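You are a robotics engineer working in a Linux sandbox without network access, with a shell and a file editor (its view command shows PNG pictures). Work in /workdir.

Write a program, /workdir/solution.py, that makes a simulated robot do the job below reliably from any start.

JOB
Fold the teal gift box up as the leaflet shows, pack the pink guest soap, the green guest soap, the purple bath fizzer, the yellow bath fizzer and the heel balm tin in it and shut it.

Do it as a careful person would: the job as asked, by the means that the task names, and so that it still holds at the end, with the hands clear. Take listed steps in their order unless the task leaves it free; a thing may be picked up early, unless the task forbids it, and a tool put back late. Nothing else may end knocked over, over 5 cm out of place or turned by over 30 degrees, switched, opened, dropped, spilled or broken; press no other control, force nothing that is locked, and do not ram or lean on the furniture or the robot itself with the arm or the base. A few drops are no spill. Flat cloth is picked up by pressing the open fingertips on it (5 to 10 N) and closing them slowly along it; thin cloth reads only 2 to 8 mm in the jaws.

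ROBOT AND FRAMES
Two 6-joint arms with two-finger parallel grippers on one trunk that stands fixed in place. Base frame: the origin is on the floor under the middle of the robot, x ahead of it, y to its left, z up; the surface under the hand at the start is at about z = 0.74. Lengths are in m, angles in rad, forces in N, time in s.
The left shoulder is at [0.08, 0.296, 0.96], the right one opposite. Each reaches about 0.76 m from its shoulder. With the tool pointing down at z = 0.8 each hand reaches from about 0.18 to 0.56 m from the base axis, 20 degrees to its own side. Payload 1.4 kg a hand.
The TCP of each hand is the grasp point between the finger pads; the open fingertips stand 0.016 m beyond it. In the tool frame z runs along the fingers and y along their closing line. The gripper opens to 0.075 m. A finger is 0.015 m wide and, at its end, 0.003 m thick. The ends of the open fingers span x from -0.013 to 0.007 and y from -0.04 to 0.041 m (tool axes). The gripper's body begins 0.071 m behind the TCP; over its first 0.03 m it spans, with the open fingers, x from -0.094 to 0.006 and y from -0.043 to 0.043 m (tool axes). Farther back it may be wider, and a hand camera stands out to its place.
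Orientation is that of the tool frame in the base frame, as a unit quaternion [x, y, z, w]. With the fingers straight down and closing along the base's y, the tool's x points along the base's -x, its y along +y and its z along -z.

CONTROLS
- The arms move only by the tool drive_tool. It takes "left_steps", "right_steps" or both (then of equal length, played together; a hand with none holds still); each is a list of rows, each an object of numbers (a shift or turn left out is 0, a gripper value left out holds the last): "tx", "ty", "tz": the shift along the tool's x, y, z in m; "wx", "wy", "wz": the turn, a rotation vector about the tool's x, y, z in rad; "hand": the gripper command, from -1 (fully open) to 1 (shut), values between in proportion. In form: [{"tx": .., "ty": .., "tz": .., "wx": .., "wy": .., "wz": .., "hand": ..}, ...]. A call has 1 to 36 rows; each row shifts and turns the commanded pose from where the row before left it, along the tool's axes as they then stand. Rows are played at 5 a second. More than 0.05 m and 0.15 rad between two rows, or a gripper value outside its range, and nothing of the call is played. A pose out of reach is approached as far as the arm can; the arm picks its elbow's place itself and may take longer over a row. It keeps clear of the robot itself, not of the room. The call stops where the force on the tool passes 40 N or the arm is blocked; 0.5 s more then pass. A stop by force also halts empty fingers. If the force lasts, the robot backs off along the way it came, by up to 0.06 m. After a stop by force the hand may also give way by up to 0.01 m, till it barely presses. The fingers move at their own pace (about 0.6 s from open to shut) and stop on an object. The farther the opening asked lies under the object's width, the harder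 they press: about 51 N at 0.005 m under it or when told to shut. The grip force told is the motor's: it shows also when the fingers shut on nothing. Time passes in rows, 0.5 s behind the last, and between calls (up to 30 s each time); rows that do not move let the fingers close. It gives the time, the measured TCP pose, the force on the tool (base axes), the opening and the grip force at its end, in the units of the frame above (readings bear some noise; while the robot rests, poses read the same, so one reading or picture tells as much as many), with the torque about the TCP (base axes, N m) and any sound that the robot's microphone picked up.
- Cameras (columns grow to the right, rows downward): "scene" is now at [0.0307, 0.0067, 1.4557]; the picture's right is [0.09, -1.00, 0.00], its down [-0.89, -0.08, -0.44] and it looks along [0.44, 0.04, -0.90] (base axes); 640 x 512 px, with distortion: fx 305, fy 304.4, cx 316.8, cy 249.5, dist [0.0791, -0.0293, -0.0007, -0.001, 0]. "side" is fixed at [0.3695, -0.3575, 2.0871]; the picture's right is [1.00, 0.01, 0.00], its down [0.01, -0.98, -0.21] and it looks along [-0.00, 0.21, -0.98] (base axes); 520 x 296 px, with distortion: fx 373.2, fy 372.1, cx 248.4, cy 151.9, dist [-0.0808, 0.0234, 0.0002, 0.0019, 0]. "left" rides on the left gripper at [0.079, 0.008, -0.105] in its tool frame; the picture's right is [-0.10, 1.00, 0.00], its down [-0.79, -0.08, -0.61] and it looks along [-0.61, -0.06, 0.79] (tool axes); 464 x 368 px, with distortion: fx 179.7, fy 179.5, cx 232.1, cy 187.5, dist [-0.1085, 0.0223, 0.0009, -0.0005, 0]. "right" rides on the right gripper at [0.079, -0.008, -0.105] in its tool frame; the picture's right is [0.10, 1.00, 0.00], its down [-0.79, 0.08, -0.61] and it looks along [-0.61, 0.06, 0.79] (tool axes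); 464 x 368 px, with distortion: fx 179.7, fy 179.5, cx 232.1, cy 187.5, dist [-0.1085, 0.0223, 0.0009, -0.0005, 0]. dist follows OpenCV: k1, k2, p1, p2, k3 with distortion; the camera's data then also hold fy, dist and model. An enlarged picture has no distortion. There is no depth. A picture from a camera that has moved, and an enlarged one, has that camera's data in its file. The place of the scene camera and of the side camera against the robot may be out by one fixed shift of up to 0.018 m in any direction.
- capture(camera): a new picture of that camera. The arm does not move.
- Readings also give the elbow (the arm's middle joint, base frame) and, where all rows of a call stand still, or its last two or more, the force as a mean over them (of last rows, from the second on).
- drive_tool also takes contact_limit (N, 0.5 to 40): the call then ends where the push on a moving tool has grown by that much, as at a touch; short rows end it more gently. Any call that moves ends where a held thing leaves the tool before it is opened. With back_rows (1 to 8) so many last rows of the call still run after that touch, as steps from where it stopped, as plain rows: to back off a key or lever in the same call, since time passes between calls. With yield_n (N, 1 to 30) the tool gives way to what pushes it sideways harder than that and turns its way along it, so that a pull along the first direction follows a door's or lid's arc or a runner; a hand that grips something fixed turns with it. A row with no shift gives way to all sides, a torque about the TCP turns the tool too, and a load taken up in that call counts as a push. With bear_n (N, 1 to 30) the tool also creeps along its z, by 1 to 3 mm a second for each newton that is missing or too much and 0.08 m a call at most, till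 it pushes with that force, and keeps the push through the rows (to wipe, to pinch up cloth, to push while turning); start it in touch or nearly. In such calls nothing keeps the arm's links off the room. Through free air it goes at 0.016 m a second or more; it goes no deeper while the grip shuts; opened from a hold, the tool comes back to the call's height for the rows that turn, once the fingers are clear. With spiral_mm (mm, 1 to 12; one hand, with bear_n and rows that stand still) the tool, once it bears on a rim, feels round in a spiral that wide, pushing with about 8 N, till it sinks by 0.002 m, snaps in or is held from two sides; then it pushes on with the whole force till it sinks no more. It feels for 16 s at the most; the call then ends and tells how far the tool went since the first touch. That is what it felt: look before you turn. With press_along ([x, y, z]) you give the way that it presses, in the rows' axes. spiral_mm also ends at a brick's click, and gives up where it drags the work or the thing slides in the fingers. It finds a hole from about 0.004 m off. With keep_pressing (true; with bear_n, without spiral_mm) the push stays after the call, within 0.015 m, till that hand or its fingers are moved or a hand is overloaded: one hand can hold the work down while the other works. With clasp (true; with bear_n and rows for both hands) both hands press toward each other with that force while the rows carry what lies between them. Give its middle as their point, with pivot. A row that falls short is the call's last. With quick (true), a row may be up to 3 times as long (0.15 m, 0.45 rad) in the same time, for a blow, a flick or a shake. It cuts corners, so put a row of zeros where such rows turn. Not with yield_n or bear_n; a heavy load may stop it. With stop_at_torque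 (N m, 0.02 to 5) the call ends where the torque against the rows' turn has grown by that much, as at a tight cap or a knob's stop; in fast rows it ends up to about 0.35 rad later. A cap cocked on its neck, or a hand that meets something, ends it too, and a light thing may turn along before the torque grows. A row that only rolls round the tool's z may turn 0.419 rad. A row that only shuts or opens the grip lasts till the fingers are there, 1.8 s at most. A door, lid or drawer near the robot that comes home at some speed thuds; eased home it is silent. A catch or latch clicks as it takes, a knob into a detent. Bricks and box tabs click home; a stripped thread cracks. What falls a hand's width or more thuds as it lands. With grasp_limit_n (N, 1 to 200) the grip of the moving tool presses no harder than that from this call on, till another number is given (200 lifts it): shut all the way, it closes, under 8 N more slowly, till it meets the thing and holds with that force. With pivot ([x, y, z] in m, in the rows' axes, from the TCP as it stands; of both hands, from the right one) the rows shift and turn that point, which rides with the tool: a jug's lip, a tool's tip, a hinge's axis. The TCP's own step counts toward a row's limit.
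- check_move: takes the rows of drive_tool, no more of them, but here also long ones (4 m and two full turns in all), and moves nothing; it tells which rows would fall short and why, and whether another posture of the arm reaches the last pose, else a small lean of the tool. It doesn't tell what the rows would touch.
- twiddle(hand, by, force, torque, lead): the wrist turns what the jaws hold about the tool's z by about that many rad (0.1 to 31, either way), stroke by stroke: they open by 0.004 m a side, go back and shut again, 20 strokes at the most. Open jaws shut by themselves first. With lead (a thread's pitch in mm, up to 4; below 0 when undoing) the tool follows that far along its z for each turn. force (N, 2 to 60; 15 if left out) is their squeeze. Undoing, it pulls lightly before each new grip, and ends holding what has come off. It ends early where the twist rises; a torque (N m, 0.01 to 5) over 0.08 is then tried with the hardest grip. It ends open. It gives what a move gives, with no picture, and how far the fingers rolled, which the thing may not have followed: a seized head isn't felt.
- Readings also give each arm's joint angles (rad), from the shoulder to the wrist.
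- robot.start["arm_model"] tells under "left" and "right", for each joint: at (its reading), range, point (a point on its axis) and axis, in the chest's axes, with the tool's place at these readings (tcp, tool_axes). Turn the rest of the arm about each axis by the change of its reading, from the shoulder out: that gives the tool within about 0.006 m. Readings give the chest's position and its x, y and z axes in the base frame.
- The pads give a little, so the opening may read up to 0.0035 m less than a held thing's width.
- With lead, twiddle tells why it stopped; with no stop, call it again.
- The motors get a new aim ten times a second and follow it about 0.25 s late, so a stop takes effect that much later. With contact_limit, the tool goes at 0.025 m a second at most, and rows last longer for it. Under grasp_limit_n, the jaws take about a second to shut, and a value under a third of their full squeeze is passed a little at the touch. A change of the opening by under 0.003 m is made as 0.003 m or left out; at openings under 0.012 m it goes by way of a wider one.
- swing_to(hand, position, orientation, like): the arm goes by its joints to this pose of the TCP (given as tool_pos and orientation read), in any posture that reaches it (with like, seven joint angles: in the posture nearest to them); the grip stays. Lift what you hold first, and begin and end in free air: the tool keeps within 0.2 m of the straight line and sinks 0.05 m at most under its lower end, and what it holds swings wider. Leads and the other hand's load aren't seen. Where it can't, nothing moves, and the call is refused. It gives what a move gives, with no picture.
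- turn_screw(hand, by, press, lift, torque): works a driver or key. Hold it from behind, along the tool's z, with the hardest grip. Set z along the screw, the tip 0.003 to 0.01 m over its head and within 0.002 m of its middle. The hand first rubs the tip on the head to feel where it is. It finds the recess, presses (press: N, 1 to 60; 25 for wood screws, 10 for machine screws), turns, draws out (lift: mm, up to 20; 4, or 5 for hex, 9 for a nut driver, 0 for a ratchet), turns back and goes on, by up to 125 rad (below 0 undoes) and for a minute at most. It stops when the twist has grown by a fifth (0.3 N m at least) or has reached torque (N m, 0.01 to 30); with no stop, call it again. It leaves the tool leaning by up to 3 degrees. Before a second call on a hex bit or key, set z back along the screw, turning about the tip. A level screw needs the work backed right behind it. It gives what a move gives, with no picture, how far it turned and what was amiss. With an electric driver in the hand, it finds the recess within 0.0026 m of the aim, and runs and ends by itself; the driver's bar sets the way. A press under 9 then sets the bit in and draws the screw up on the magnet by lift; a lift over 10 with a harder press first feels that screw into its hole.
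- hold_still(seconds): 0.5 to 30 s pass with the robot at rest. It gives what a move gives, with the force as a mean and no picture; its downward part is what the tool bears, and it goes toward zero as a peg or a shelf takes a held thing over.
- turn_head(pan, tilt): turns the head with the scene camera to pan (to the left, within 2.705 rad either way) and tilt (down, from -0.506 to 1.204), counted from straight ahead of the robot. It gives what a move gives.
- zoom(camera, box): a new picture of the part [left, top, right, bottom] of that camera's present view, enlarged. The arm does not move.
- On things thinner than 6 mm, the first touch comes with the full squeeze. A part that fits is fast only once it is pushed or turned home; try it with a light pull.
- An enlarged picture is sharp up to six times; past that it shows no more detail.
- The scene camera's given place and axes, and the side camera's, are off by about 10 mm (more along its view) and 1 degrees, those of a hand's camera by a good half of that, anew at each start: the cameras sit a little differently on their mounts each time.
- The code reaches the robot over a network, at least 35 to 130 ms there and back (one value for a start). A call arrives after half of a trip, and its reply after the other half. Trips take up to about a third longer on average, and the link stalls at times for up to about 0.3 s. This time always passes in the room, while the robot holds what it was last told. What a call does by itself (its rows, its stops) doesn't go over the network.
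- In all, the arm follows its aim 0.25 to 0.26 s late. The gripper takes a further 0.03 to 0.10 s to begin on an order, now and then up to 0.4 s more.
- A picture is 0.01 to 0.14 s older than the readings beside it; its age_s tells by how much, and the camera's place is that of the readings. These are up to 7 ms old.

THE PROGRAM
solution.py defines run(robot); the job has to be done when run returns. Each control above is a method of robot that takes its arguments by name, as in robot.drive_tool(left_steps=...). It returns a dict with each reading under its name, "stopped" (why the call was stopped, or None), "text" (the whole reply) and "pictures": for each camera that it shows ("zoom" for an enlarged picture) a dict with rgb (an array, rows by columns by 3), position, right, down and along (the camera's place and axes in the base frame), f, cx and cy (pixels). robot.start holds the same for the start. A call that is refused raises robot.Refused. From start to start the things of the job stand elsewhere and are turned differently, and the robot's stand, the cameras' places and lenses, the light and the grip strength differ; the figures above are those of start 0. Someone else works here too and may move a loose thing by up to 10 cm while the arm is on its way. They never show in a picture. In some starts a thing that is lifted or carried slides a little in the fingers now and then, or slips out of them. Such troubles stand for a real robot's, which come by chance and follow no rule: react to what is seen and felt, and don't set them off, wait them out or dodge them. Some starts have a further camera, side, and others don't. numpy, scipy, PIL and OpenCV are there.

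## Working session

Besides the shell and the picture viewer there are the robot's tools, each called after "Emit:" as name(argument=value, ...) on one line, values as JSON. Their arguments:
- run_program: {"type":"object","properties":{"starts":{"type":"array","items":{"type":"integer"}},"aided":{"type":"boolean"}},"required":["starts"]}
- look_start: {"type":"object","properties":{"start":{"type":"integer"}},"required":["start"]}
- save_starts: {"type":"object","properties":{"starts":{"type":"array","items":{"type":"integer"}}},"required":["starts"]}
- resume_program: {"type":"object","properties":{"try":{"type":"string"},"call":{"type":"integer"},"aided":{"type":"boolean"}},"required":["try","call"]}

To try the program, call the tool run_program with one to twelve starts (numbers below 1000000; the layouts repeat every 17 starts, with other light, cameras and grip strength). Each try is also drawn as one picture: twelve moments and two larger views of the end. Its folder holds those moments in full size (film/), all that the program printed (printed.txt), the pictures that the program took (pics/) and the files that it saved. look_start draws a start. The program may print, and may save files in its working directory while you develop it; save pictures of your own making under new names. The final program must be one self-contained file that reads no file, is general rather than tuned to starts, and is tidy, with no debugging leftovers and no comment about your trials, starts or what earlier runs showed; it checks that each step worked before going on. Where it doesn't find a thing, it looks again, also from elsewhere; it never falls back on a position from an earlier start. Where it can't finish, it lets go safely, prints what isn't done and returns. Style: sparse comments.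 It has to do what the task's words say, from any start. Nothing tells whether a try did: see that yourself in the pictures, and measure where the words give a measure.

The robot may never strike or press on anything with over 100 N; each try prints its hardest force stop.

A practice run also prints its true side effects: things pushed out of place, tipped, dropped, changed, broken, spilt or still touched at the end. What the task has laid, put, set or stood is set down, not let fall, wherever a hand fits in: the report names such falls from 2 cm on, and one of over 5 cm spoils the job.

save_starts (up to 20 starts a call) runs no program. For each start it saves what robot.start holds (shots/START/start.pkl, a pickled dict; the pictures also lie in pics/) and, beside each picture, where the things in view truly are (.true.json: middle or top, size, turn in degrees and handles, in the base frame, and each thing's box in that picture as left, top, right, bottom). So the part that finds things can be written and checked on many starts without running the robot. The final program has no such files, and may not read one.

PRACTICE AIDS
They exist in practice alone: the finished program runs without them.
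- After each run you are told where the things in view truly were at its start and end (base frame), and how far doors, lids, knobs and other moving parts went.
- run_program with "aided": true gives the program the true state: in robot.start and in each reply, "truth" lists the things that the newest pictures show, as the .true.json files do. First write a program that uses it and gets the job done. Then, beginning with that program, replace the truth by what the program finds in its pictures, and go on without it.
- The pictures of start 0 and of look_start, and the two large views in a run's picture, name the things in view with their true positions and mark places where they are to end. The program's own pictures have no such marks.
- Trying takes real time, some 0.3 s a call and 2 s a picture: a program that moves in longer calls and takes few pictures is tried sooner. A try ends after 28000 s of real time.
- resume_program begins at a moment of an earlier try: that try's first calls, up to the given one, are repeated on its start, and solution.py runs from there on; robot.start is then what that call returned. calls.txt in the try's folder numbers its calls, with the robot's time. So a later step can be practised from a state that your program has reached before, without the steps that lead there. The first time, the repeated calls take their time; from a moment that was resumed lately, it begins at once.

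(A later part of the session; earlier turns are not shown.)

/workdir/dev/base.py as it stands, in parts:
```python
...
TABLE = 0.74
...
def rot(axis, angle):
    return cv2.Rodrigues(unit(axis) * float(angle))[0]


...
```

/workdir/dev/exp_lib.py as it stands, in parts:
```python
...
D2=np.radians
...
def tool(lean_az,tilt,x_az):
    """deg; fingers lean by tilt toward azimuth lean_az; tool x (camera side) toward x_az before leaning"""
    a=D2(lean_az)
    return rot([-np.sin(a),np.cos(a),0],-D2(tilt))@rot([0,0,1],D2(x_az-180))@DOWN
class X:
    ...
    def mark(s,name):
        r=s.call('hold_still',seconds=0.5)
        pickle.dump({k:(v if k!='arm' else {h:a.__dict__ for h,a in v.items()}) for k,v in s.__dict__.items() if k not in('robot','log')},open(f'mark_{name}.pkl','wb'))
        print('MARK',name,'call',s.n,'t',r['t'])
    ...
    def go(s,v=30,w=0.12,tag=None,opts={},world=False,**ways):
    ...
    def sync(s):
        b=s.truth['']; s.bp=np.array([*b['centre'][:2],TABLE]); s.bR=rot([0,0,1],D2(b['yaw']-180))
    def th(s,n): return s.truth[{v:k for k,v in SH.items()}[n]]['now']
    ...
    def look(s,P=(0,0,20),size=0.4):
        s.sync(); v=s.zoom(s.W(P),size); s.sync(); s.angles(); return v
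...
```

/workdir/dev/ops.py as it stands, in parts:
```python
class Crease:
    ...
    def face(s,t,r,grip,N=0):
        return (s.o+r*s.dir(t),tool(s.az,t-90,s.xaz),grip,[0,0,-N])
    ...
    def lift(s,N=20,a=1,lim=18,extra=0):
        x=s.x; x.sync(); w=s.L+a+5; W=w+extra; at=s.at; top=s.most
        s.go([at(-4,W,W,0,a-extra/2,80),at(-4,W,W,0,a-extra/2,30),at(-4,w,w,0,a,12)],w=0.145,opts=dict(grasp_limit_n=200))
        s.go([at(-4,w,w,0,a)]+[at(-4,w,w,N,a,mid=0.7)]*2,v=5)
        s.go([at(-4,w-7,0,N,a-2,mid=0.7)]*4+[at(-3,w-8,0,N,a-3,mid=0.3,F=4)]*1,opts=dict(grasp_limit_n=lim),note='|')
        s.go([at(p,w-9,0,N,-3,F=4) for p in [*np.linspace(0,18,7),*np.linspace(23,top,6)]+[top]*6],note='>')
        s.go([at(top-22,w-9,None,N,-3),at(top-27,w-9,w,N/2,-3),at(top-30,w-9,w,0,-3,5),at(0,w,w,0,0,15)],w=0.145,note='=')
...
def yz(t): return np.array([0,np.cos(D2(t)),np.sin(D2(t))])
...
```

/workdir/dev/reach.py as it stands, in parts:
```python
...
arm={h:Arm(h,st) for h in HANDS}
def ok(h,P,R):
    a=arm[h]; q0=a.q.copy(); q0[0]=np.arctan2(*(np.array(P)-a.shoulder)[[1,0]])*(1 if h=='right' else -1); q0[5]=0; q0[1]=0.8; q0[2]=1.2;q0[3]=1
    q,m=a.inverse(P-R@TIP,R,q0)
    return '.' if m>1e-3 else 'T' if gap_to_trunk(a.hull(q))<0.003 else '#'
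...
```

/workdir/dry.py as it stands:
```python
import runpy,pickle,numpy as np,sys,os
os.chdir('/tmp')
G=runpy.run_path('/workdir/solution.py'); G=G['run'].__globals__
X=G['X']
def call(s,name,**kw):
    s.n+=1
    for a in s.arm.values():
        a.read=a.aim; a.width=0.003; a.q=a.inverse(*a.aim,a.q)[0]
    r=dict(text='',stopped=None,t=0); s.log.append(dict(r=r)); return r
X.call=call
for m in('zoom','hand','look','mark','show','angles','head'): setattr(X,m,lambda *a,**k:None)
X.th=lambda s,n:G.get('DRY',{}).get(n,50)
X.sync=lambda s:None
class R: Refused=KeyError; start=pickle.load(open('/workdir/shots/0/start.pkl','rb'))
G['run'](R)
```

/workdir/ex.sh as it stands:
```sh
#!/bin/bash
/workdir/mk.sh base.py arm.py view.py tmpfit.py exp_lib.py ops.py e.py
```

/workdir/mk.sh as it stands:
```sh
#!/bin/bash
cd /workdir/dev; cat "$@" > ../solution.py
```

Emit:
resume_program(try="035_start0", call=184, aided=true)

```text
start 0: the program ran to its end; ended at 513 s after 13 calls; force stops 0; side effects: gift box inner is still touched; picture: runs/047_start0/film.png
truly, at the start (base frame, m): teal gift box middle [0.372, -0.137, 0.741], turned 171.0 degrees; pink guest soap middle [0.31, 0.22, 0.753], turned -87.0 degrees; teal gift box inside top [0.372, -0.139, 0.743], turned 171.0 degrees; green guest soap middle [0.392, 0.138, 0.753], turned -87.0 degrees; purple bath fizzer middle [0.31, 0.138, 0.753], turned -90.0 degrees; yellow bath fizzer middle [0.392, 0.22, 0.753], turned -90.0 degrees; heel balm tin middle [0.472, 0.18, 0.753], turned -90.0 degrees; teal gift box front wall middle [0.389, -0.031, 0.741], turned to -0.0 degrees (shut 90.0, open 0.0); teal gift box right side middle [0.256, -0.118, 0.741], turned to 0.0 degrees (shut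 90.0, open 0.0); teal gift box right front ear middle [0.273, -0.012, 0.741], turned to -0.0 degrees (shut 90.0, open 0.0); teal gift box wall top middle [0.393, -0.003, 0.741], turned to -0.0 degrees (shut 90.0, open 0.0); teal gift box inner wall middle [0.398, 0.026, 0.741], turned to -0.0 degrees (shut 90.0, open 0.0); teal gift box back wall middle [0.355, -0.243, 0.741], turned to -0.0 degrees (shut 90.0, open 0.0); teal gift box right back ear middle [0.239, -0.224, 0.741], turned to 0.0 degrees (shut 90.0, open 0.0); teal gift box left side middle [0.488, -0.156, 0.741], turned to 0.0 degrees (shut 90.0, open 0.0); teal gift box left front ear middle [0.504, -0.049, 0.741], turned to -0.0 degrees (shut 90.0, open 0.0)
truly, at the end (base frame, m): teal gift box middle [0.408, -0.223, 0.742], turned 177.0 degrees; pink guest soap middle [0.31, 0.22, 0.753], turned -87.0 degrees; teal gift box inside top [0.408, -0.225, 0.743], turned 177.0 degrees; green guest soap middle [0.392, 0.138, 0.753], turned -87.0 degrees; purple bath fizzer middle [0.31, 0.138, 0.753], turned -90.0 degrees; yellow bath fizzer middle [0.392, 0.22, 0.753], turned -90.0 degrees; heel balm tin middle [0.472, 0.18, 0.753], turned -90.0 degrees; teal gift box inner wall middle [0.413, -0.13, 0.803], turned to 89.2 degrees (shut 90.0, open 0.0); teal gift box wall top middle [0.414, -0.111, 0.787], turned to 1.4 degrees (shut 90.0, open 0.0); teal gift box front wall middle [0.413, -0.127, 0.763], turned to 55.5 degrees (shut 90.0, open 0.0); teal gift box right front ear middle [0.345, -0.138, 0.772], turned to 82.7 degrees (shut 90.0, open 0.0); teal gift box right side middle [0.312, -0.218, 0.767], turned to 79.5 degrees (shut 90.0, open 0.0); teal gift box right back ear middle [0.336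, -0.303, 0.772], turned to 79.3 degrees (shut 90.0, open 0.0); teal gift box back wall middle [0.403, -0.33, 0.742], turned to -0.0 degrees (shut 90.0, open 0.0); teal gift box left front ear middle [0.479, -0.144, 0.772], turned to 82.9 degrees (shut 90.0, open 0.0); teal gift box left back ear middle [0.473, -0.311, 0.771], turned to 76.2 degrees (shut 90.0, open 0.0)
truly, parts that move: teal gift box front wall turns from 90 (shut) to 0 (open) degrees: -0 at the start, -0 to 85.7 on the way, 55.5 at the end; teal gift box right side turns from 90 (shut) to 0 (open) degrees: 0 at the start, 0 to 79.6 on the way, 79.5 at the end; teal gift box right front ear turns from 90 (shut) to 0 (open) degrees: -0 at the start, -0 to 90.2 on the way, 82.7 at the end; teal gift box wall top turns from 90 (shut) to 0 (open) degrees: -0 at the start, -0 to 2.6 on the way, 1.4 at the end; teal gift box inner wall turns from 90 (shut) to 0 (open) degrees: -0 at the start, -0 to 97.8 on the way, 89.2 at the end; teal gift box back wall turns from 90 (shut) to 0 (open) degrees: -0 at the start, -0 to -0 on the way, -0 at the end; teal gift box right back ear turns from 90 (shut) to 0 (open) degrees: 0 at the start, 0 to 79.4 on the way, 79.3 at the end; teal gift box left side turns from 90 (shut) to 0 (open) degrees: 0 at the start, 0 to 77.1 on the way, 77.1 at the end
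       [405 -200 -2 t0] 
#189 under l -16,97,50 e=-1,0,2 F=1,1,-1 w=75.0/0 [405 -197 -2 t0]  
#190 raise l -17,64,70 e=-2,-2,-1 F=-1,5,-2 w=75.0/0 [405 -197 -2 t0] front=85 earFF=88 earFN=88 
#191 set l -17,72,58 e=-2,-2,1 F=-1,2,3 w=44.4/0 [405 -197 -2 t0] inner=81 
A 55 72 3
#192 press l -18,72,56 e=-3,2,5 F=-2,2,6 w=55.0/1 [405 -197 -2 t0] inner=84 earFN=90 
A 50 71 6
#193 press l -16,74,53 e=-1,4,2 F=-1,-1,12 w=55.2/3 [405 -197 -2 t0] inner=89 
A 51 69 9
#194 press l -16,74,52 e=-1,3,4 F=-0,-4,13 w=55.4/5 [405 -197 -2 t0] inner=92 sideN=78 
A 51 68 12
#195 press l -17,74,49 e=-2,4,2 F=-1,-5,15 w=55.9/7 [405 -197 -2 t0] inner=94 
A 51 65 15
#196 press l -17,74,46 e=-2,3,2 F=-1,-6,20 w=56.1/8 [405 -197 -2 t0] inner=98 sideN=80 
A 51 62 18
#197 press l -9,53,72 e=6,-18,29 F=-2,1,2 w=53.4/0 [408 -221 -3 t0] front=59 inner=92 earFF=84 earFN=83 stops so far: 1 | stopped in row 3 (left hand): the arm was blocked (hand on something outside); the commanded pose is now the measured one
ABORT
```

```bash
cd /workdir
cat > dev/e.py <<'E'
RESUME='042_start0/mark_roll.pkl'
DRY=dict(front=44)
def main(x):
    x.smooth=True; X0=-12
    T=lambda lean:rot([1,0,0],-D2(lean))@tool(0,25,180)
    def Af(Y,z,lean,w,Fy=0,N=0,g=None,o=1): return (np.array([X0,Y,z])+w/2*yz(-lean),T(lean),w if g is None else g,[0,-Fy,-N],-w/2*o)
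    for Y,z,lean,w,Fy,N in((52,41,15,34,-1,10),(53,38,25,33,-1,12),(56,32,20,28,-1,12),(60,27,15,24,0,12),(65,23,9,19,0,10),(70,21,4,13,0,8),(73,20,0,10,0,8),(73,18,0,3,0,12)):
        x.go(left=[Af(Y,z,lean,w,Fy,N,w-3,0.5)]*2,v=2,w=0.06,tag='roll',opts=dict(grasp_limit_n=200))
    x.call('zoom',camera='left',box=[110,90,354,284]); x.mark('sq')
E
./ex.sh; python dry.py | grep '!!'
```

```text
(no output)
```

Emit:
resume_program(try="042_start0", call=209, aided=true)

```text
start 0: the program ran to its end; ended at 543 s after 12 calls; force stops 0; side effects: gift box is still touched; gift box front is still touched; gift box inner is still touched; picture: runs/048_start0/film.png
truly, at the start (base frame, m): teal gift box middle [0.372, -0.137, 0.741], turned 171.0 degrees; pink guest soap middle [0.31, 0.22, 0.753], turned -87.0 degrees; teal gift box inside top [0.372, -0.139, 0.743], turned 171.0 degrees; green guest soap middle [0.392, 0.138, 0.753], turned -87.0 degrees; purple bath fizzer middle [0.31, 0.138, 0.753], turned -90.0 degrees; yellow bath fizzer middle [0.392, 0.22, 0.753], turned -90.0 degrees; heel balm tin middle [0.472, 0.18, 0.753], turned -90.0 degrees; teal gift box front wall middle [0.389, -0.031, 0.741], turned to -0.0 degrees (shut 90.0, open 0.0); teal gift box right side middle [0.256, -0.118, 0.741], turned to 0.0 degrees (shut 90.0, open 0.0); teal gift box right front ear middle [0.273, -0.012, 0.741], turned to -0.0 degrees (shut 90.0, open 0.0); teal gift box wall top middle [0.393, -0.003, 0.741], turned to -0.0 degrees (shut 90.0, open 0.0); teal gift box inner wall middle [0.398, 0.026, 0.741], turned to -0.0 degrees (shut 90.0, open 0.0); teal gift box back wall middle [0.355, -0.243, 0.741], turned to -0.0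 degrees (shut 90.0, open 0.0); teal gift box right back ear middle [0.239, -0.224, 0.741], turned to 0.0 degrees (shut 90.0, open 0.0); teal gift box left side middle [0.488, -0.156, 0.741], turned to 0.0 degrees (shut 90.0, open 0.0); teal gift box left front ear middle [0.504, -0.049, 0.741], turned to -0.0 degrees (shut 90.0, open 0.0)
truly, at the end (base frame, m): teal gift box middle [0.403, -0.188, 0.741], turned 178.0 degrees; pink guest soap middle [0.31, 0.22, 0.753], turned -87.0 degrees; teal gift box inside top [0.403, -0.19, 0.743], turned 178.0 degrees; green guest soap middle [0.392, 0.138, 0.753], turned -87.0 degrees; purple bath fizzer middle [0.31, 0.138, 0.753], turned -90.0 degrees; yellow bath fizzer middle [0.392, 0.22, 0.753], turned -90.0 degrees; heel balm tin middle [0.472, 0.18, 0.753], turned -90.0 degrees; teal gift box front wall middle [0.406, -0.107, 0.767], turned to 90.5 degrees (shut 90.0, open 0.0); teal gift box inner wall middle [0.405, -0.113, 0.771], turned to 120.7 degrees (shut 90.0, open 0.0); teal gift box wall top middle [0.406, -0.11, 0.794], turned to 58.7 degrees (shut 90.0, open 0.0); teal gift box right front ear middle [0.342, -0.108, 0.768], turned to 90.0 degrees (shut 90.0, open 0.0); teal gift box right back ear middle [0.336, -0.27, 0.768], turned to 79.1 degrees (shut 90.0, open 0.0); teal gift box back wall middle [0.4, -0.296, 0.742], turned to 0.0 degrees (shut 90.0, open 0.0); teal gift box left back ear middle [0.465, -0.276, 0.768], turned to 76.0 degrees (shut 90.0, open 0.0); teal gift box right side middle [0.311, -0.185, 0.767], turned to 87.8 degrees (shut 90.0, open 0.0); teal gift box left side middle [0.496, -0.191, 0.767], turned to 87.8 degrees (shut 90.0, open 0.0)
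truly, parts that move: teal gift box front wall turns from 90 (shut) to 0 (open) degrees: -0 at the start, -0 to 91.2 on the way, 90.5 at the end; teal gift box right side turns from 90 (shut) to 0 (open) degrees: 0 at the start, 0 to 87.8 on the way, 87.8 at the end; teal gift box right front ear turns from 90 (shut) to 0 (open) degrees: -0 at the start, -0 to 110.5 on the way, 90 at the end; teal gift box wall top turns from 90 (shut) to 0 (open) degrees: -0 at the start, -1.8 to 58.7 on the way, 58.7 at the end; teal gift box inner wall turns from 90 (shut) to 0 (open) degrees: -0 at the start, -0 to 125.3 on the way, 120.7 at the end; teal gift box back wall turns from 90 (shut) to 0 (open) degrees: -0 at the start, -1.4 to 0.4 on the way, 0 at the end; teal gift box right back ear turns from 90 (shut) to 0 (open) degrees: 0 at the start, 0 to 79.4 on the way, 79.1 at the end; teal gift box left side turns from 90 (shut) to 0 (open) degrees: 0 at the start, 0 to 87.8 on the way, 87.8 at the end
  (left tool) 7 13
#211 roll l -8,70,38 e=4,2,2 F=0,-2,9 w=29.9/2 [406 -198 -2 t0] inner=120 sideN=85 top=15 
#211 roll r -18,-46,1 e=2,-8,-3 F=1,-0,24 w=0.0/35 [406 -198 -2 t0]  
#212 roll l -8,71,33 e=4,3,2 F=2,-1,11 w=30.1/4 [406 -198 -2 t0] top=19 
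  (left tool) 3 3
#213 roll l -4,64,37 e=8,-5,10 F=1,-0,0 w=26.7/3 [409 -202 -3 t0] inner=124 sideN=86 top=22 stopped in row 3 (left hand): the held thing left the tool; the commanded pose is now the measured one
#213 roll r -19,-41,8 e=1,-3,4 F=1,0,1 w=0.0/35 [409 -202 -3 t0]  stopped in row 3 (left hand): the held thing left the tool; the commanded pose is now the measured one
  (left tool) 0 4
#215 roll l -10,72,26 e=2,-0,2 F=-1,2,12 w=20.7/6 [407 -200 -3 t0] top=35 
#215 roll r -18,-42,7 e=1,-4,3 F=1,-1,-0 w=0.0/35 [407 -200 -3 t0]  
  (left tool) 3 3
#216 roll l -9,76,17 e=3,2,-4 F=1,-0,-0 w=15.2/6 [408 -195 -2 t1] inner=122 top=49 stopped in row 3 (left hand): the held thing left the tool; the commanded pose is now the measured one
#216 roll r -18,-42,8 e=2,-4,4 F=-0,-0,-0 w=0.0/35 [408 -195 -2 t1]  stopped in row 3 (left hand): the held thing left the tool; the commanded pose is now the measured one
  (left tool) 3 3
#217 roll l -13,83,15 e=-1,7,-6 F=1,-1,-0 w=8.5/43 [406 -192 -2 t1] top=58 stopped in row 4 (left hand): the held thing left the tool; the commanded pose is now the measured one
#217 roll r -19,-41,9 e=1,-3,5 F=-1,-1,2 w=0.0/35 [406 -192 -2 t1]  stopped in row 4 (left hand): the held thing left the tool; the commanded pose is now the measured one
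#218 roll l -18,87,11 e=-6,9,-9 F=2,-1,8 w=9.0/23 [403 -188 -2 t0]  
#219 roll l -18,86,11 e=-6,12,-7 F=-1,5,12 w=8.5/35 [403 -188 -2 t0]  
MARK sq call 221 t 543.4
```

```bash
cd /workdir
grep -c -i click runs/048_start0/printed.txt; cat > dev/e.py <<'E'
RESUME='048_start0/mark_sq.pkl'
DRY=dict(front=44)
def main(x):
    x.smooth=True; X0=-18; x.sync()
    T=lambda lean:rot([1,0,0],-D2(lean))@tool(0,25,180)
    x.go(right=[([-20,-60,120],tool(0,0,180),30),([-20,-200,150],tool(0,0,180),30)])
    for N in(20,28,35):
        x.go(left=[([X0,78.4,12],T(0),0,[0,0,-N])]*3,tag='down')
    x.call('hold_still',seconds=5)
    x.go(left=[([X0,78.4,12],T(0),0,[0,0,0])]*3,tag='un')
    for w in(14,22,34): x.go(left=[([X0,83.5-w/2,12],T(0),w,[0,0,0])]*3,tag='open')
    x.call('zoom',camera='left',box=[110,90,354,284]); x.mark('sq')
E
./ex.sh; python dry.py | grep '!!'
```

```text
0
```

Emit:
resume_program(try="048_start0", call=221, aided=true)

```text
start 0: the program ran to its end; ended at 566 s after 11 calls; force stops 0; side effects: gift box front is still touched; gift box inner is still touched; picture: runs/049_start0/film.png
truly, at the start (base frame, m): teal gift box middle [0.372, -0.137, 0.741], turned 171.0 degrees; pink guest soap middle [0.31, 0.22, 0.753], turned -87.0 degrees; teal gift box inside top [0.372, -0.139, 0.743], turned 171.0 degrees; green guest soap middle [0.392, 0.138, 0.753], turned -87.0 degrees; purple bath fizzer middle [0.31, 0.138, 0.753], turned -90.0 degrees; yellow bath fizzer middle [0.392, 0.22, 0.753], turned -90.0 degrees; heel balm tin middle [0.472, 0.18, 0.753], turned -90.0 degrees; teal gift box front wall middle [0.389, -0.031, 0.741], turned to -0.0 degrees (shut 90.0, open 0.0); teal gift box right side middle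 [0.256, -0.118, 0.741], turned to 0.0 degrees (shut 90.0, open 0.0); teal gift box right front ear middle [0.273, -0.012, 0.741], turned to -0.0 degrees (shut 90.0, open 0.0); teal gift box wall top middle [0.393, -0.003, 0.741], turned to -0.0 degrees (shut 90.0, open 0.0); teal gift box inner wall middle [0.398, 0.026, 0.741], turned to -0.0 degrees (shut 90.0, open 0.0); teal gift box back wall middle [0.355, -0.243, 0.741], turned to -0.0 degrees (shut 90.0, open 0.0); teal gift box right back ear middle [0.239, -0.224, 0.741], turned to 0.0 degrees (shut 90.0, open 0.0); teal gift box left side middle [0.488, -0.156, 0.741], turned to 0.0 degrees (shut 90.0, open 0.0); teal gift box left front ear middle [0.504, -0.049, 0.741], turned to -0.0 degrees (shut 90.0, open 0.0)
truly, at the end (base frame, m): teal gift box middle [0.399, -0.189, 0.742], turned 178.0 degrees; pink guest soap middle [0.31, 0.22, 0.753], turned -87.0 degrees; teal gift box inside top [0.399, -0.191, 0.743], turned 178.0 degrees; green guest soap middle [0.392, 0.138, 0.753], turned -87.0 degrees; purple bath fizzer middle [0.31, 0.138, 0.753], turned -90.0 degrees; yellow bath fizzer middle [0.392, 0.22, 0.753], turned -90.0 degrees; heel balm tin middle [0.472, 0.18, 0.753], turned -90.0 degrees; teal gift box inner wall middle [0.402, -0.125, 0.778], turned to 104.2 degrees (shut 90.0, open 0.0); teal gift box front wall middle [0.403, -0.107, 0.768], turned to 87.9 degrees (shut 90.0, open 0.0); teal gift box wall top middle [0.403, -0.109, 0.796], turned to 42.8 degrees (shut 90.0, open 0.0); teal gift box right front ear middle [0.339, -0.109, 0.769], turned to 89.4 degrees (shut 90.0, open 0.0); teal gift box right side middle [0.307, -0.186, 0.768], turned to 87.4 degrees (shut 90.0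, open 0.0); teal gift box left side middle [0.492, -0.193, 0.768], turned to 87.4 degrees (shut 90.0, open 0.0); teal gift box right back ear middle [0.331, -0.27, 0.768], turned to 79.0 degrees (shut 90.0, open 0.0); teal gift box right lid wing middle [0.3, -0.398, 0.761], turned to 79.0 degrees (shut 90.0, open 0.0); teal gift box lid middle [0.391, -0.399, 0.741], turned to 0.0 degrees (shut 90.0, open 0.0)
truly, parts that move: teal gift box front wall turns from 90 (shut) to 0 (open) degrees: -0 at the start, -0 to 90.6 on the way, 87.9 at the end; teal gift box right side turns from 90 (shut) to 0 (open) degrees: 0 at the start, 0 to 87.9 on the way, 87.4 at the end; teal gift box right front ear turns from 90 (shut) to 0 (open) degrees: -0 at the start, -0 to 90 on the way, 89.4 at the end; teal gift box wall top turns from 90 (shut) to 0 (open) degrees: -0 at the start, -0 to 59.4 on the way, 42.8 at the end; teal gift box inner wall turns from 90 (shut) to 0 (open) degrees: -0 at the start, -0 to 125.3 on the way, 104.2 at the end; teal gift box back wall turns from 90 (shut) to 0 (open) degrees: -0 at the start, -1.4 to 0.4 on the way, 0 at the end; teal gift box right back ear turns from 90 (shut) to 0 (open) degrees: 0 at the start, 0 to 79.3 on the way, 79 at the end; teal gift box left side turns from 90 (shut) to 0 (open) degrees: 0 at the start, 0 to 87.9 on the way, 87.4 at the end
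#223 down l -17,78,11 e=1,-1,-1 F=3,-0,20 w=8.5/34 [403 -188 -2 t1] inner=120 sideF=88 sideN=88 
#224 down l -18,79,8 e=-0,1,-4 F=3,-2,27 w=8.5/35 [403 -188 -2 t1]  
#225 down l -18,79,9 e=-0,0,-3 F=4,-3,35 w=8.5/35 [403 -188 -2 t1]  
#227 un l -20,79,9 e=-2,1,-3 F=1,-1,-1 w=8.5/35 [399 -188 -2 t0]  
#228 open l -20,77,10 e=-2,1,-2 F=-2,3,0 w=12.4/3 [398 -189 -2 t0] top=55 
#229 open l -19,72,12 e=-1,-1,-0 F=-1,1,0 w=21.4/3 [400 -190 -2 t0] inner=116 top=48 
#230 open l -19,67,12 e=-1,0,0 F=-3,4,0 w=34.3/1 [399 -189 -2 t0] front=88 inner=104 top=43 
MARK sq call 232 t 565.8
```

```bash
cd /workdir; cat > dev/e.py <<'E'
RESUME='049_start0/mark_sq.pkl'
DRY=dict(front=44)
def main(x):
    x.smooth=False; X0=-18; x.sync()
    T=lambda lean:rot([1,0,0],-D2(lean))@tool(0,25,180)
    x.go(left=[([X0,63,20],T(0),55),([X0,63,90],T(0),55)],v=8,tag='off'); x.call('hold_still',seconds=3)
    x.go(left=[([-40,200,130],T(20),55)],tag='off'); x.look([0,20,20],0.35); x.mark('free')
    R=tool(0,0,180)
    x.go(right=[([-20,-50,150],R,60),([0,62,100],R,60),([0,62,22],R,60)])
    x.go(right=[([0,62,22],R,0),([0,78,20],R,0),]+[([0,78,20],R,0)]*14,v=4,tag='pinch',opts=dict(grasp_limit_n=15))
    x.go(right=[([0,78,20],R,0)]*5,tag='hard',opts=dict(grasp_limit_n=200))
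    x.call('zoom',camera='right',box=[110,90,354,284]); x.mark('pinch')
E
./ex.sh; python dry.py | grep '!!'
```

```text
(no output)
```

Emit:
resume_program(try="049_start0", call=232, aided=true)

```text
start 0: the program ran to its end; ended at 589 s after 10 calls; force stops 0; side effects: gift box inner is still touched; picture: runs/050_start0/film.png
truly, at the start (base frame, m): teal gift box middle [0.372, -0.137, 0.741], turned 171.0 degrees; pink guest soap middle [0.31, 0.22, 0.753], turned -87.0 degrees; teal gift box inside top [0.372, -0.139, 0.743], turned 171.0 degrees; green guest soap middle [0.392, 0.138, 0.753], turned -87.0 degrees; purple bath fizzer middle [0.31, 0.138, 0.753], turned -90.0 degrees; yellow bath fizzer middle [0.392, 0.22, 0.753], turned -90.0 degrees; heel balm tin middle [0.472, 0.18, 0.753], turned -90.0 degrees; teal gift box front wall middle [0.389, -0.031, 0.741], turned to -0.0 degrees (shut 90.0, open 0.0); teal gift box right side middle [0.256, -0.118, 0.741], turned to 0.0 degrees (shut 90.0, open 0.0); teal gift box right front ear middle [0.273, -0.012, 0.741], turned to -0.0 degrees (shut 90.0, open 0.0); teal gift box wall top middle [0.393, -0.003, 0.741], turned to -0.0 degrees (shut 90.0, open 0.0); teal gift box inner wall middle [0.398, 0.026, 0.741], turned to -0.0 degrees (shut 90.0, open 0.0); teal gift box back wall middle [0.355, -0.243, 0.741], turned to -0.0 degrees (shut 90.0, open 0.0); teal gift box right back ear middle [0.239, -0.224, 0.741], turned to 0.0 degrees (shut 90.0, open 0.0); teal gift box left side middle [0.488, -0.156, 0.741], turned to 0.0 degrees (shut 90.0, open 0.0); teal gift box left front ear middle [0.504, -0.049, 0.741], turned to -0.0 degrees (shut 90.0, open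 0.0)
truly, at the end (base frame, m): teal gift box middle [0.397, -0.248, 0.743], turned 179.0 degrees; pink guest soap middle [0.31, 0.22, 0.753], turned -87.0 degrees; teal gift box inside top [0.397, -0.25, 0.744], turned 179.0 degrees; green guest soap middle [0.392, 0.138, 0.753], turned -87.0 degrees; purple bath fizzer middle [0.31, 0.138, 0.753], turned -90.0 degrees; yellow bath fizzer middle [0.392, 0.22, 0.753], turned -90.0 degrees; heel balm tin middle [0.472, 0.18, 0.753], turned -90.0 degrees; teal gift box inner wall middle [0.398, -0.111, 0.768], turned to 80.2 degrees (shut 90.0, open 0.0); teal gift box wall top middle [0.398, -0.112, 0.742], turned to 16.0 degrees (shut 90.0, open 0.0); teal gift box front wall middle [0.398, -0.141, 0.741], turned to 0.7 degrees (shut 90.0, open 0.0); teal gift box left front ear middle [0.465, -0.165, 0.772], turned to 80.2 degrees (shut 90.0, open 0.0); teal gift box right front ear middle [0.33, -0.163, 0.772], turned to 79.9 degrees (shut 90.0, open 0.0); teal gift box left side middle [0.493, -0.249, 0.768], turned to 80.2 degrees (shut 90.0, open 0.0); teal gift box right side middle [0.3, -0.246, 0.768], turned to 79.0 degrees (shut 90.0, open 0.0); soap tray middle [0.39, 0.18, 0.745], turned -90.0 degrees; teal gift box left back ear middle [0.464, -0.333, 0.774], turned to 75.9 degrees (shut 90.0, open 0.0)
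truly, parts that move: teal gift box front wall turns from 90 (shut) to 0 (open) degrees: -0 at the start, -0 to 90.5 on the way, 0.7 at the end; teal gift box right side turns from 90 (shut) to 0 (open) degrees: 0 at the start, 0 to 87.9 on the way, 79 at the end; teal gift box right front ear turns from 90 (shut) to 0 (open) degrees: -0 at the start, -0 to 90 on the way, 79.9 at the end; teal gift box wall top turns from 90 (shut) to 0 (open) degrees: -0 at the start, -0 to 59.4 on the way, 16 at the end; teal gift box inner wall turns from 90 (shut) to 0 (open) degrees: -0 at the start, -0 to 120.7 on the way, 80.2 at the end; teal gift box back wall turns from 90 (shut) to 0 (open) degrees: -0 at the start, -0 to -0 on the way, -0 at the end; teal gift box right back ear turns from 90 (shut) to 0 (open) degrees: 0 at the start, 0 to 79.1 on the way, 79 at the end; teal gift box left side turns from 90 (shut) to 0 (open) degrees: 0 at the start, 0 to 87.9 on the way, 80.2 at the end
#233 off l -20,64,83 e=-2,1,-7 F=-1,1,-1 w=55.2/0 [396 -211 -1 t0] front=52 inner=76 sideF=80 earFN=80 sideN=79 top=32 
#235 off l -38,200,127 e=2,0,-3 F=4,-3,1 w=55.2/0 [396 -211 -1 t0]  
       [396 -211 -1 t0] 
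MARK free call 237 t 574.9
#239 pinch r 2,79,34 e=2,1,14 F=-1,-2,7 w=9.7/10 [397 -248 -1 t1] front=1 inner=96 earFF=80 top=27 
#240 hard r 3,95,40 e=3,17,20 F=-1,1,8 w=2.5/16 [397 -248 -1 t1] inner=80 top=16 
MARK pinch call 242 t 588.5
```

```bash
cd /workdir
cat > dev/e.py <<'E'
RESUME='048_start0/mark_sq.pkl'
DRY=dict(front=44)
def main(x):
    x.smooth=False; X0=-18; x.sync()
    T=lambda lean:rot([1,0,0],-D2(lean))@tool(0,25,180)
    x.go(left=[([X0,78.4,12],T(0),0,[0,0,-5])]*3,opts=dict(grasp_limit_n=12),tag='hold'); x.sync()
    R=tool(90,35,180); P=np.array([60,76,58.5])
    x.go(right=[([-20,-60,100],tool(90,20,180),0),(P+[0,-30,40],R,0),(P+[0,0,8],R,0)],tag='above')
    x.call('zoom',camera='right',box=[110,90,354,284])
    for N in(4,10,16,22,28):
        x.go(right=[(P,R,0,[0,0,-N])]*2,v=4,tag='down')
    x.call('zoom',camera='right',box=[110,90,354,284]); x.mark('sq')
E
./ex.sh; python dry.py | grep '!!'
```

```text
  !! 222 gap right -0.008 arm [60. 76. 66.]
  !! 224 gap right -0.001 arm [60. 76. 62.]
```

```bash
cd /workdir; sed -i 's/R=tool(90,35,180); P=np.array(\[60,76,58.5\])/R=tool(90,42,180); P=np.array([70,76,58.5])/' dev/e.py; ./ex.sh; python dry.py | grep '!!'
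```

```text
(no output)
```

Emit:
resume_program(try="048_start0", call=221, aided=true)

```text
start 0: the program ran to its end; ended at 556 s after 10 calls; force stops 0; side effects: gift box is still touched; gift box front is still touched; gift box inner is still touched; gift box left side is still touched; picture: runs/051_start0/film.png
truly, at the start (base frame, m): teal gift box middle [0.372, -0.137, 0.741], turned 171.0 degrees; pink guest soap middle [0.31, 0.22, 0.753], turned -87.0 degrees; teal gift box inside top [0.372, -0.139, 0.743], turned 171.0 degrees; green guest soap middle [0.392, 0.138, 0.753], turned -87.0 degrees; purple bath fizzer middle [0.31, 0.138, 0.753], turned -90.0 degrees; yellow bath fizzer middle [0.392, 0.22, 0.753], turned -90.0 degrees; heel balm tin middle [0.472, 0.18, 0.753], turned -90.0 degrees; teal gift box front wall middle [0.389, -0.031, 0.741], turned to -0.0 degrees (shut 90.0, open 0.0); teal gift box right side middle [0.256, -0.118, 0.741], turned to 0.0 degrees (shut 90.0, open 0.0); teal gift box right front ear middle [0.273, -0.012, 0.741], turned to -0.0 degrees (shut 90.0, open 0.0); teal gift box wall top middle [0.393, -0.003, 0.741], turned to -0.0 degrees (shut 90.0, open 0.0); teal gift box inner wall middle [0.398, 0.026, 0.741], turned to -0.0 degrees (shut 90.0, open 0.0); teal gift box back wall middle [0.355, -0.243, 0.741], turned to -0.0 degrees (shut 90.0, open 0.0); teal gift box right back ear middle [0.239, -0.224, 0.741], turned to 0.0 degrees (shut 90.0, open 0.0); teal gift box left side middle [0.488, -0.156, 0.741], turned to 0.0 degrees (shut 90.0, open 0.0); teal gift box left front ear middle [0.504, -0.049, 0.741], turned to -0.0 degrees (shut 90.0, open 0.0)
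truly, at the end (base frame, m): teal gift box middle [0.4, -0.188, 0.741], turned 179.0 degrees; pink guest soap middle [0.31, 0.22, 0.753], turned -87.0 degrees; teal gift box inside top [0.4, -0.189, 0.743], turned 179.0 degrees; green guest soap middle [0.392, 0.138, 0.753], turned -87.0 degrees; purple bath fizzer middle [0.31, 0.138, 0.753], turned -90.0 degrees; yellow bath fizzer middle [0.392, 0.22, 0.753], turned -90.0 degrees; heel balm tin middle [0.472, 0.18, 0.753], turned -90.0 degrees; teal gift box front wall middle [0.402, -0.106, 0.767], turned to 90.5 degrees (shut 90.0, open 0.0); teal gift box inner wall middle [0.402, -0.112, 0.771], turned to 120.3 degrees (shut 90.0, open 0.0); teal gift box left front ear middle [0.466, -0.111, 0.768], turned to 89.9 degrees (shut 90.0, open 0.0); teal gift box wall top middle [0.402, -0.11, 0.794], turned to 59.1 degrees (shut 90.0, open 0.0); teal gift box right front ear middle [0.339, -0.108, 0.768], turned to 89.9 degrees (shut 90.0, open 0.0); teal gift box left side middle [0.493, -0.19, 0.767], turned to 87.9 degrees (shut 90.0, open 0.0); teal gift box right side middle [0.308, -0.185, 0.767], turned to 87.9 degrees (shut 90.0, open 0.0); teal gift box left back ear middle [0.463, -0.274, 0.768], turned to 76.0 degrees (shut 90.0, open 0.0); teal gift box right back ear middle [0.334, -0.27, 0.768], turned to 79.1 degrees (shut 90.0, open 0.0)
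truly, parts that move: teal gift box front wall turns from 90 (shut) to 0 (open) degrees: -0 at the start, -0 to 90.5 on the way, 90.5 at the end; teal gift box right side turns from 90 (shut) to 0 (open) degrees: 0 at the start, 0 to 87.9 on the way, 87.9 at the end; teal gift box right front ear turns from 90 (shut) to 0 (open) degrees: -0 at the start, -0 to 90 on the way, 89.9 at the end; teal gift box wall top turns from 90 (shut) to 0 (open) degrees: -0 at the start, -0 to 59.1 on the way, 59.1 at the end; teal gift box inner wall turns from 90 (shut) to 0 (open) degrees: -0 at the start, -0 to 120.7 on the way, 120.3 at the end; teal gift box back wall turns from 90 (shut) to 0 (open) degrees: -0 at the start, -1.2 to -0 on the way, -0.2 at the end; teal gift box right back ear turns from 90 (shut) to 0 (open) degrees: 0 at the start, 0 to 79.1 on the way, 79.1 at the end; teal gift box left side turns from 90 (shut) to 0 (open) degrees: 0 at the start, 0 to 87.9 on the way, 87.9 at the end
#222 hold l -16,79,11 e=2,1,-1 F=4,-3,5 w=8.5/35 [403 -188 -1 t1] inner=121 sideF=88 
#223 above r 72,75,69 e=2,-1,2 F=4,1,-0 w=0.0/34 [401 -188 -1 t0] sideN=88 
#225 down r 68,67,45 e=-2,-9,-14 F=-4,-1,3 w=0.0/34 [401 -188 -1 t0]  
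#226 down r 68,68,44 e=-2,-8,-14 F=0,-1,8 w=0.0/34 [401 -188 -1 t0]  
#227 down r 69,67,45 e=-1,-9,-14 F=1,-0,12 w=0.0/35 [400 -188 -1 t0]  
#228 down r 69,68,44 e=-1,-8,-14 F=1,-0,21 w=0.0/35 [400 -188 -1 t0]  
#229 down r 68,67,43 e=-2,-9,-16 F=2,1,25 w=0.0/35 [400 -188 -1 t0]  
MARK sq call 231 t 555.6
```

```bash
cd /workdir
cat > dev/e.py <<'E'
RESUME='035_start0/mark_front.pkl'
DRY=dict(wingF=80)
def main(x):
    s=Crease(x,'wingF',(87.3,-225),0,42.9,270); x.look(s.o,0.3); r=20
    s.go([s.face(85,90,30),s.face(85,r,30)],w=0.145)
    for top,hold in((140,5),(150,5),(160,5),(160,15)):
        s.go([s.face(85,r,0)]*6,opts=dict(grasp_limit_n=200))
        s.go([s.face(t,r,0,np.interp(t,[90,135,160],[2,4,12])) for t in np.linspace(90,top,10)],w=0.145,tag='over')
        x.call('hold_still',seconds=hold); print(x.th('wingF'),x.r['right_torque'])
        s.go([s.face(t,r,0,1) for t in np.linspace(top,90,10)]+[s.face(88,r,30)]*5,w=0.145,tag='rest'); print(x.th('wingF'))
E
./ex.sh; python dry.py | grep '!!'
```

```text
  !! 194 miss right 0.1246 [  69. -225.    8.] [-0.33  1.12  2.68 -1.54  1.3  -1.69]
  !! 194 gap right -0.029 trunk [  69. -225.    8.]
  !! 196 miss right 0.1251 [  69. -225.    8.] [-0.33  1.12  2.68 -1.54  1.3  -1.69]
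  !! 196 gap right -0.024 trunk [  69. -225.    8.]
  !! 198 miss right 0.1246 [  69. -225.    8.] [-0.33  1.12  2.68 -1.54  1.3  -1.69]
  !! 198 gap right -0.029 trunk [  69. -225.    8.]
  !! 200 miss right 0.1251 [  69. -225.    8.] [-0.33  1.12  2.68 -1.54  1.3  -1.69]
  !! 200 gap right -0.024 trunk [  69. -225.    8.]
```

```bash
cd /workdir; sed -i 's/((140,5),(150,5),(160,5),(160,15))/((140,5),(146,5),(151,5),(151,15))/; s/\[90,135,160\]/[90,135,151]/' dev/e.py; ./ex.sh; python dry.py | grep '!!'
```

```text
(no output)
```

Emit:
resume_program(try="035_start0", call=184, aided=true)

```text
start 0: the program ran to its end; ended at 562 s after 18 calls; force stops 0; side effects: none; picture: runs/052_start0/film.png
truly, at the start (base frame, m): teal gift box middle [0.372, -0.137, 0.741], turned 171.0 degrees; pink guest soap middle [0.31, 0.22, 0.753], turned -87.0 degrees; teal gift box inside top [0.372, -0.139, 0.743], turned 171.0 degrees; green guest soap middle [0.392, 0.138, 0.753], turned -87.0 degrees; purple bath fizzer middle [0.31, 0.138, 0.753], turned -90.0 degrees; yellow bath fizzer middle [0.392, 0.22, 0.753], turned -90.0 degrees; heel balm tin middle [0.472, 0.18, 0.753], turned -90.0 degrees; teal gift box front wall middle [0.389, -0.031, 0.741], turned to -0.0 degrees (shut 90.0, open 0.0); teal gift box right side middle [0.256, -0.118, 0.741], turned to 0.0 degrees (shut 90.0, open 0.0); teal gift box right front ear middle [0.273, -0.012, 0.741], turned to -0.0 degrees (shut 90.0, open 0.0); teal gift box wall top middle [0.393, -0.003, 0.741], turned to -0.0 degrees (shut 90.0, open 0.0); teal gift box inner wall middle [0.398, 0.026, 0.741], turned to -0.0 degrees (shut 90.0, open 0.0); teal gift box back wall middle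 [0.355, -0.243, 0.741], turned to -0.0 degrees (shut 90.0, open 0.0); teal gift box right back ear middle [0.239, -0.224, 0.741], turned to 0.0 degrees (shut 90.0, open 0.0); teal gift box left side middle [0.488, -0.156, 0.741], turned to 0.0 degrees (shut 90.0, open 0.0); teal gift box left front ear middle [0.504, -0.049, 0.741], turned to -0.0 degrees (shut 90.0, open 0.0)
truly, at the end (base frame, m): teal gift box middle [0.41, -0.205, 0.742], turned 178.0 degrees; pink guest soap middle [0.31, 0.22, 0.753], turned -87.0 degrees; teal gift box inside top [0.409, -0.206, 0.743], turned 178.0 degrees; green guest soap middle [0.392, 0.138, 0.753], turned -87.0 degrees; purple bath fizzer middle [0.31, 0.138, 0.753], turned -90.0 degrees; yellow bath fizzer middle [0.392, 0.22, 0.753], turned -90.0 degrees; heel balm tin middle [0.472, 0.18, 0.753], turned -90.0 degrees; teal gift box left lid wing middle [0.487, -0.421, 0.761], turned to 90.8 degrees (shut 90.0, open 0.0); teal gift box lid middle [0.401, -0.414, 0.741], turned to -0.0 degrees (shut 90.0, open 0.0); teal gift box lid flap middle [0.397, -0.494, 0.762], turned to 78.6 degrees (shut 90.0, open 0.0); teal gift box left back ear middle [0.476, -0.293, 0.773], turned to 76.2 degrees (shut 90.0, open 0.0); teal gift box back wall middle [0.405, -0.312, 0.742], turned to 0.0 degrees (shut 90.0, open 0.0); teal gift box right lid wing middle [0.31, -0.413, 0.761], turned to 79.0 degrees (shut 90.0, open 0.0); soap tray middle [0.39, 0.18, 0.745], turned -90.0 degrees; teal gift box right back ear middle [0.336, -0.285, 0.773], turned to 79.3 degrees (shut 90.0, open 0.0); teal gift box left side middle [0.507, -0.209, 0.767], turned to 77.1 degrees (shut 90.0, open 0.0)
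truly, parts that move: teal gift box front wall turns from 90 (shut) to 0 (open) degrees: -0 at the start, -0 to 43.9 on the way, 43.9 at the end; teal gift box right side turns from 90 (shut) to 0 (open) degrees: 0 at the start, 0 to 76.1 on the way, 76.1 at the end; teal gift box right front ear turns from 90 (shut) to 0 (open) degrees: -0 at the start, -0 to 79.9 on the way, 79.9 at the end; teal gift box wall top turns from 90 (shut) to 0 (open) degrees: -0 at the start, -0 to 1.5 on the way, 1.5 at the end; teal gift box inner wall turns from 90 (shut) to 0 (open) degrees: -0 at the start, -0 to 77 on the way, 77 at the end; teal gift box back wall turns from 90 (shut) to 0 (open) degrees: -0 at the start, -0 to -0 on the way, 0 at the end; teal gift box right back ear turns from 90 (shut) to 0 (open) degrees: 0 at the start, 0 to 79.4 on the way, 79.3 at the end; teal gift box left side turns from 90 (shut) to 0 (open) degrees: 0 at the start, 0 to 77.1 on the way, 77.1 at the end
       [405 -200 -2 t0] 
#188 over r 74,-225,15 e=2,-0,1 F=1,-1,8 w=2.1/51 [406 -200 -2 t0] wingF=140 
140.4 [-0.02, 0.0, -0.02]
#190 rest r 88,-225,21 e=0,-0,-0 F=-2,0,0 w=30.1/0 [407 -203 -2 t0] wingF=83 
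83.4
#192 over r 71,-226,12 e=0,-1,-1 F=-2,-1,13 w=2.1/51 [409 -202 -3 t0] wingF=146 
146.3 [0.02, -0.13, -0.04]
#194 rest r 88,-226,20 e=0,-1,-1 F=-2,-0,-0 w=30.1/0 [409 -204 -2 t0] wingF=87 
87.2
#196 over r 70,-227,10 e=0,-2,-2 F=-0,-0,12 w=2.1/51 [409 -202 -3 t0] wingF=152 
151.6 [0.01, -0.21, -0.07]
#198 rest r 88,-226,21 e=0,-1,-0 F=-2,0,0 w=30.1/0 [407 -204 -3 t0] wingF=90 
90.5
#200 over r 70,-226,10 e=0,-1,-1 F=0,-1,12 w=2.1/51 [411 -202 -3 t0] wingF=151 
151.5 [-0.09, -0.18, -0.04]
#202 rest r 88,-225,21 e=0,-0,-1 F=-0,-0,0 w=30.1/0 [410 -205 -2 t0] wingF=91 
90.8
```

```bash
cd /workdir
cat > /tmp/c.py <<'E'
exec(open('/workdir/dev/reach.py').read().split("if __name__")[0])
print(arm['right'].lo,arm['right'].hi)
xs=np.arange(0.22,0.56,0.02); print('hinge x=.22...54 step .02')
for az in(180,0):
  for top in(135,143,150):
    for yaw in(0,-20,20):
      s=''
      for beta in (0,-25,25,-45,45):
        R=rot([0,0,1],D2(yaw))@tool(az,top-90,270)@rot([0,1,0],D2(beta))
        s+=f' b{beta}:'+''.join(ok('right',np.array([x,-0.24,TABLE])-0.02*R[:,2],R) for x in xs)
      print(az,top,f'{yaw:3d}',s)
      if az==0: break
E
python /tmp/c.py
```

```text
[-2.583 -1.536  0.035 -1.536  0.035 -2.059] [3.019 2.059 3.054 1.536 3.107 2.059]
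hinge x=.22...54 step .02
180 135   0  b0:######............ b-25:######............ b25:#####............. b-45:######............ b45:###...............
180 135 -20  b0:######............ b-25:#########......... b25:####.............. b-45:###########....... b45:##................
180 135  20  b0:######............ b-25:#####............. b25:#######........... b-45:####.............. b45:T######...........
180 143   0  b0:###............... b-25:####.............. b25:###............... b-45:####.............. b45:##................
180 143 -20  b0:####.............. b-25:######............ b25:##................ b-45:########.......... b45:..................
180 143  20  b0:####.............. b-25:###............... b25:####.............. b-45:##................ b45:T####.............
180 150   0  b0:##................ b-25:##................ b25:#................. b-45:###............... b45:..................
180 150 -20  b0:##................ b-25:####.............. b25:#................. b-45:######............ b45:..................
180 150  20  b0:##................ b-25:#................. b25:##................ b-45:#................. b45:T##...............
0 135   0  b0:.....TT########### b-25:.......########### b25:TTTTTT############ b-45:.....T############ b45:TTTT##############
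0 143   0  b0:T....TTTT######### b-25:..........######## b25:TTTTTTT########### b-45:......TTT######### b45:TTTTT#############
0 150   0  b0:TT........TT###### b-25:.............##### b25:TTTTTTTT########## b-45:.........T######## b45:TTTTTT############
```

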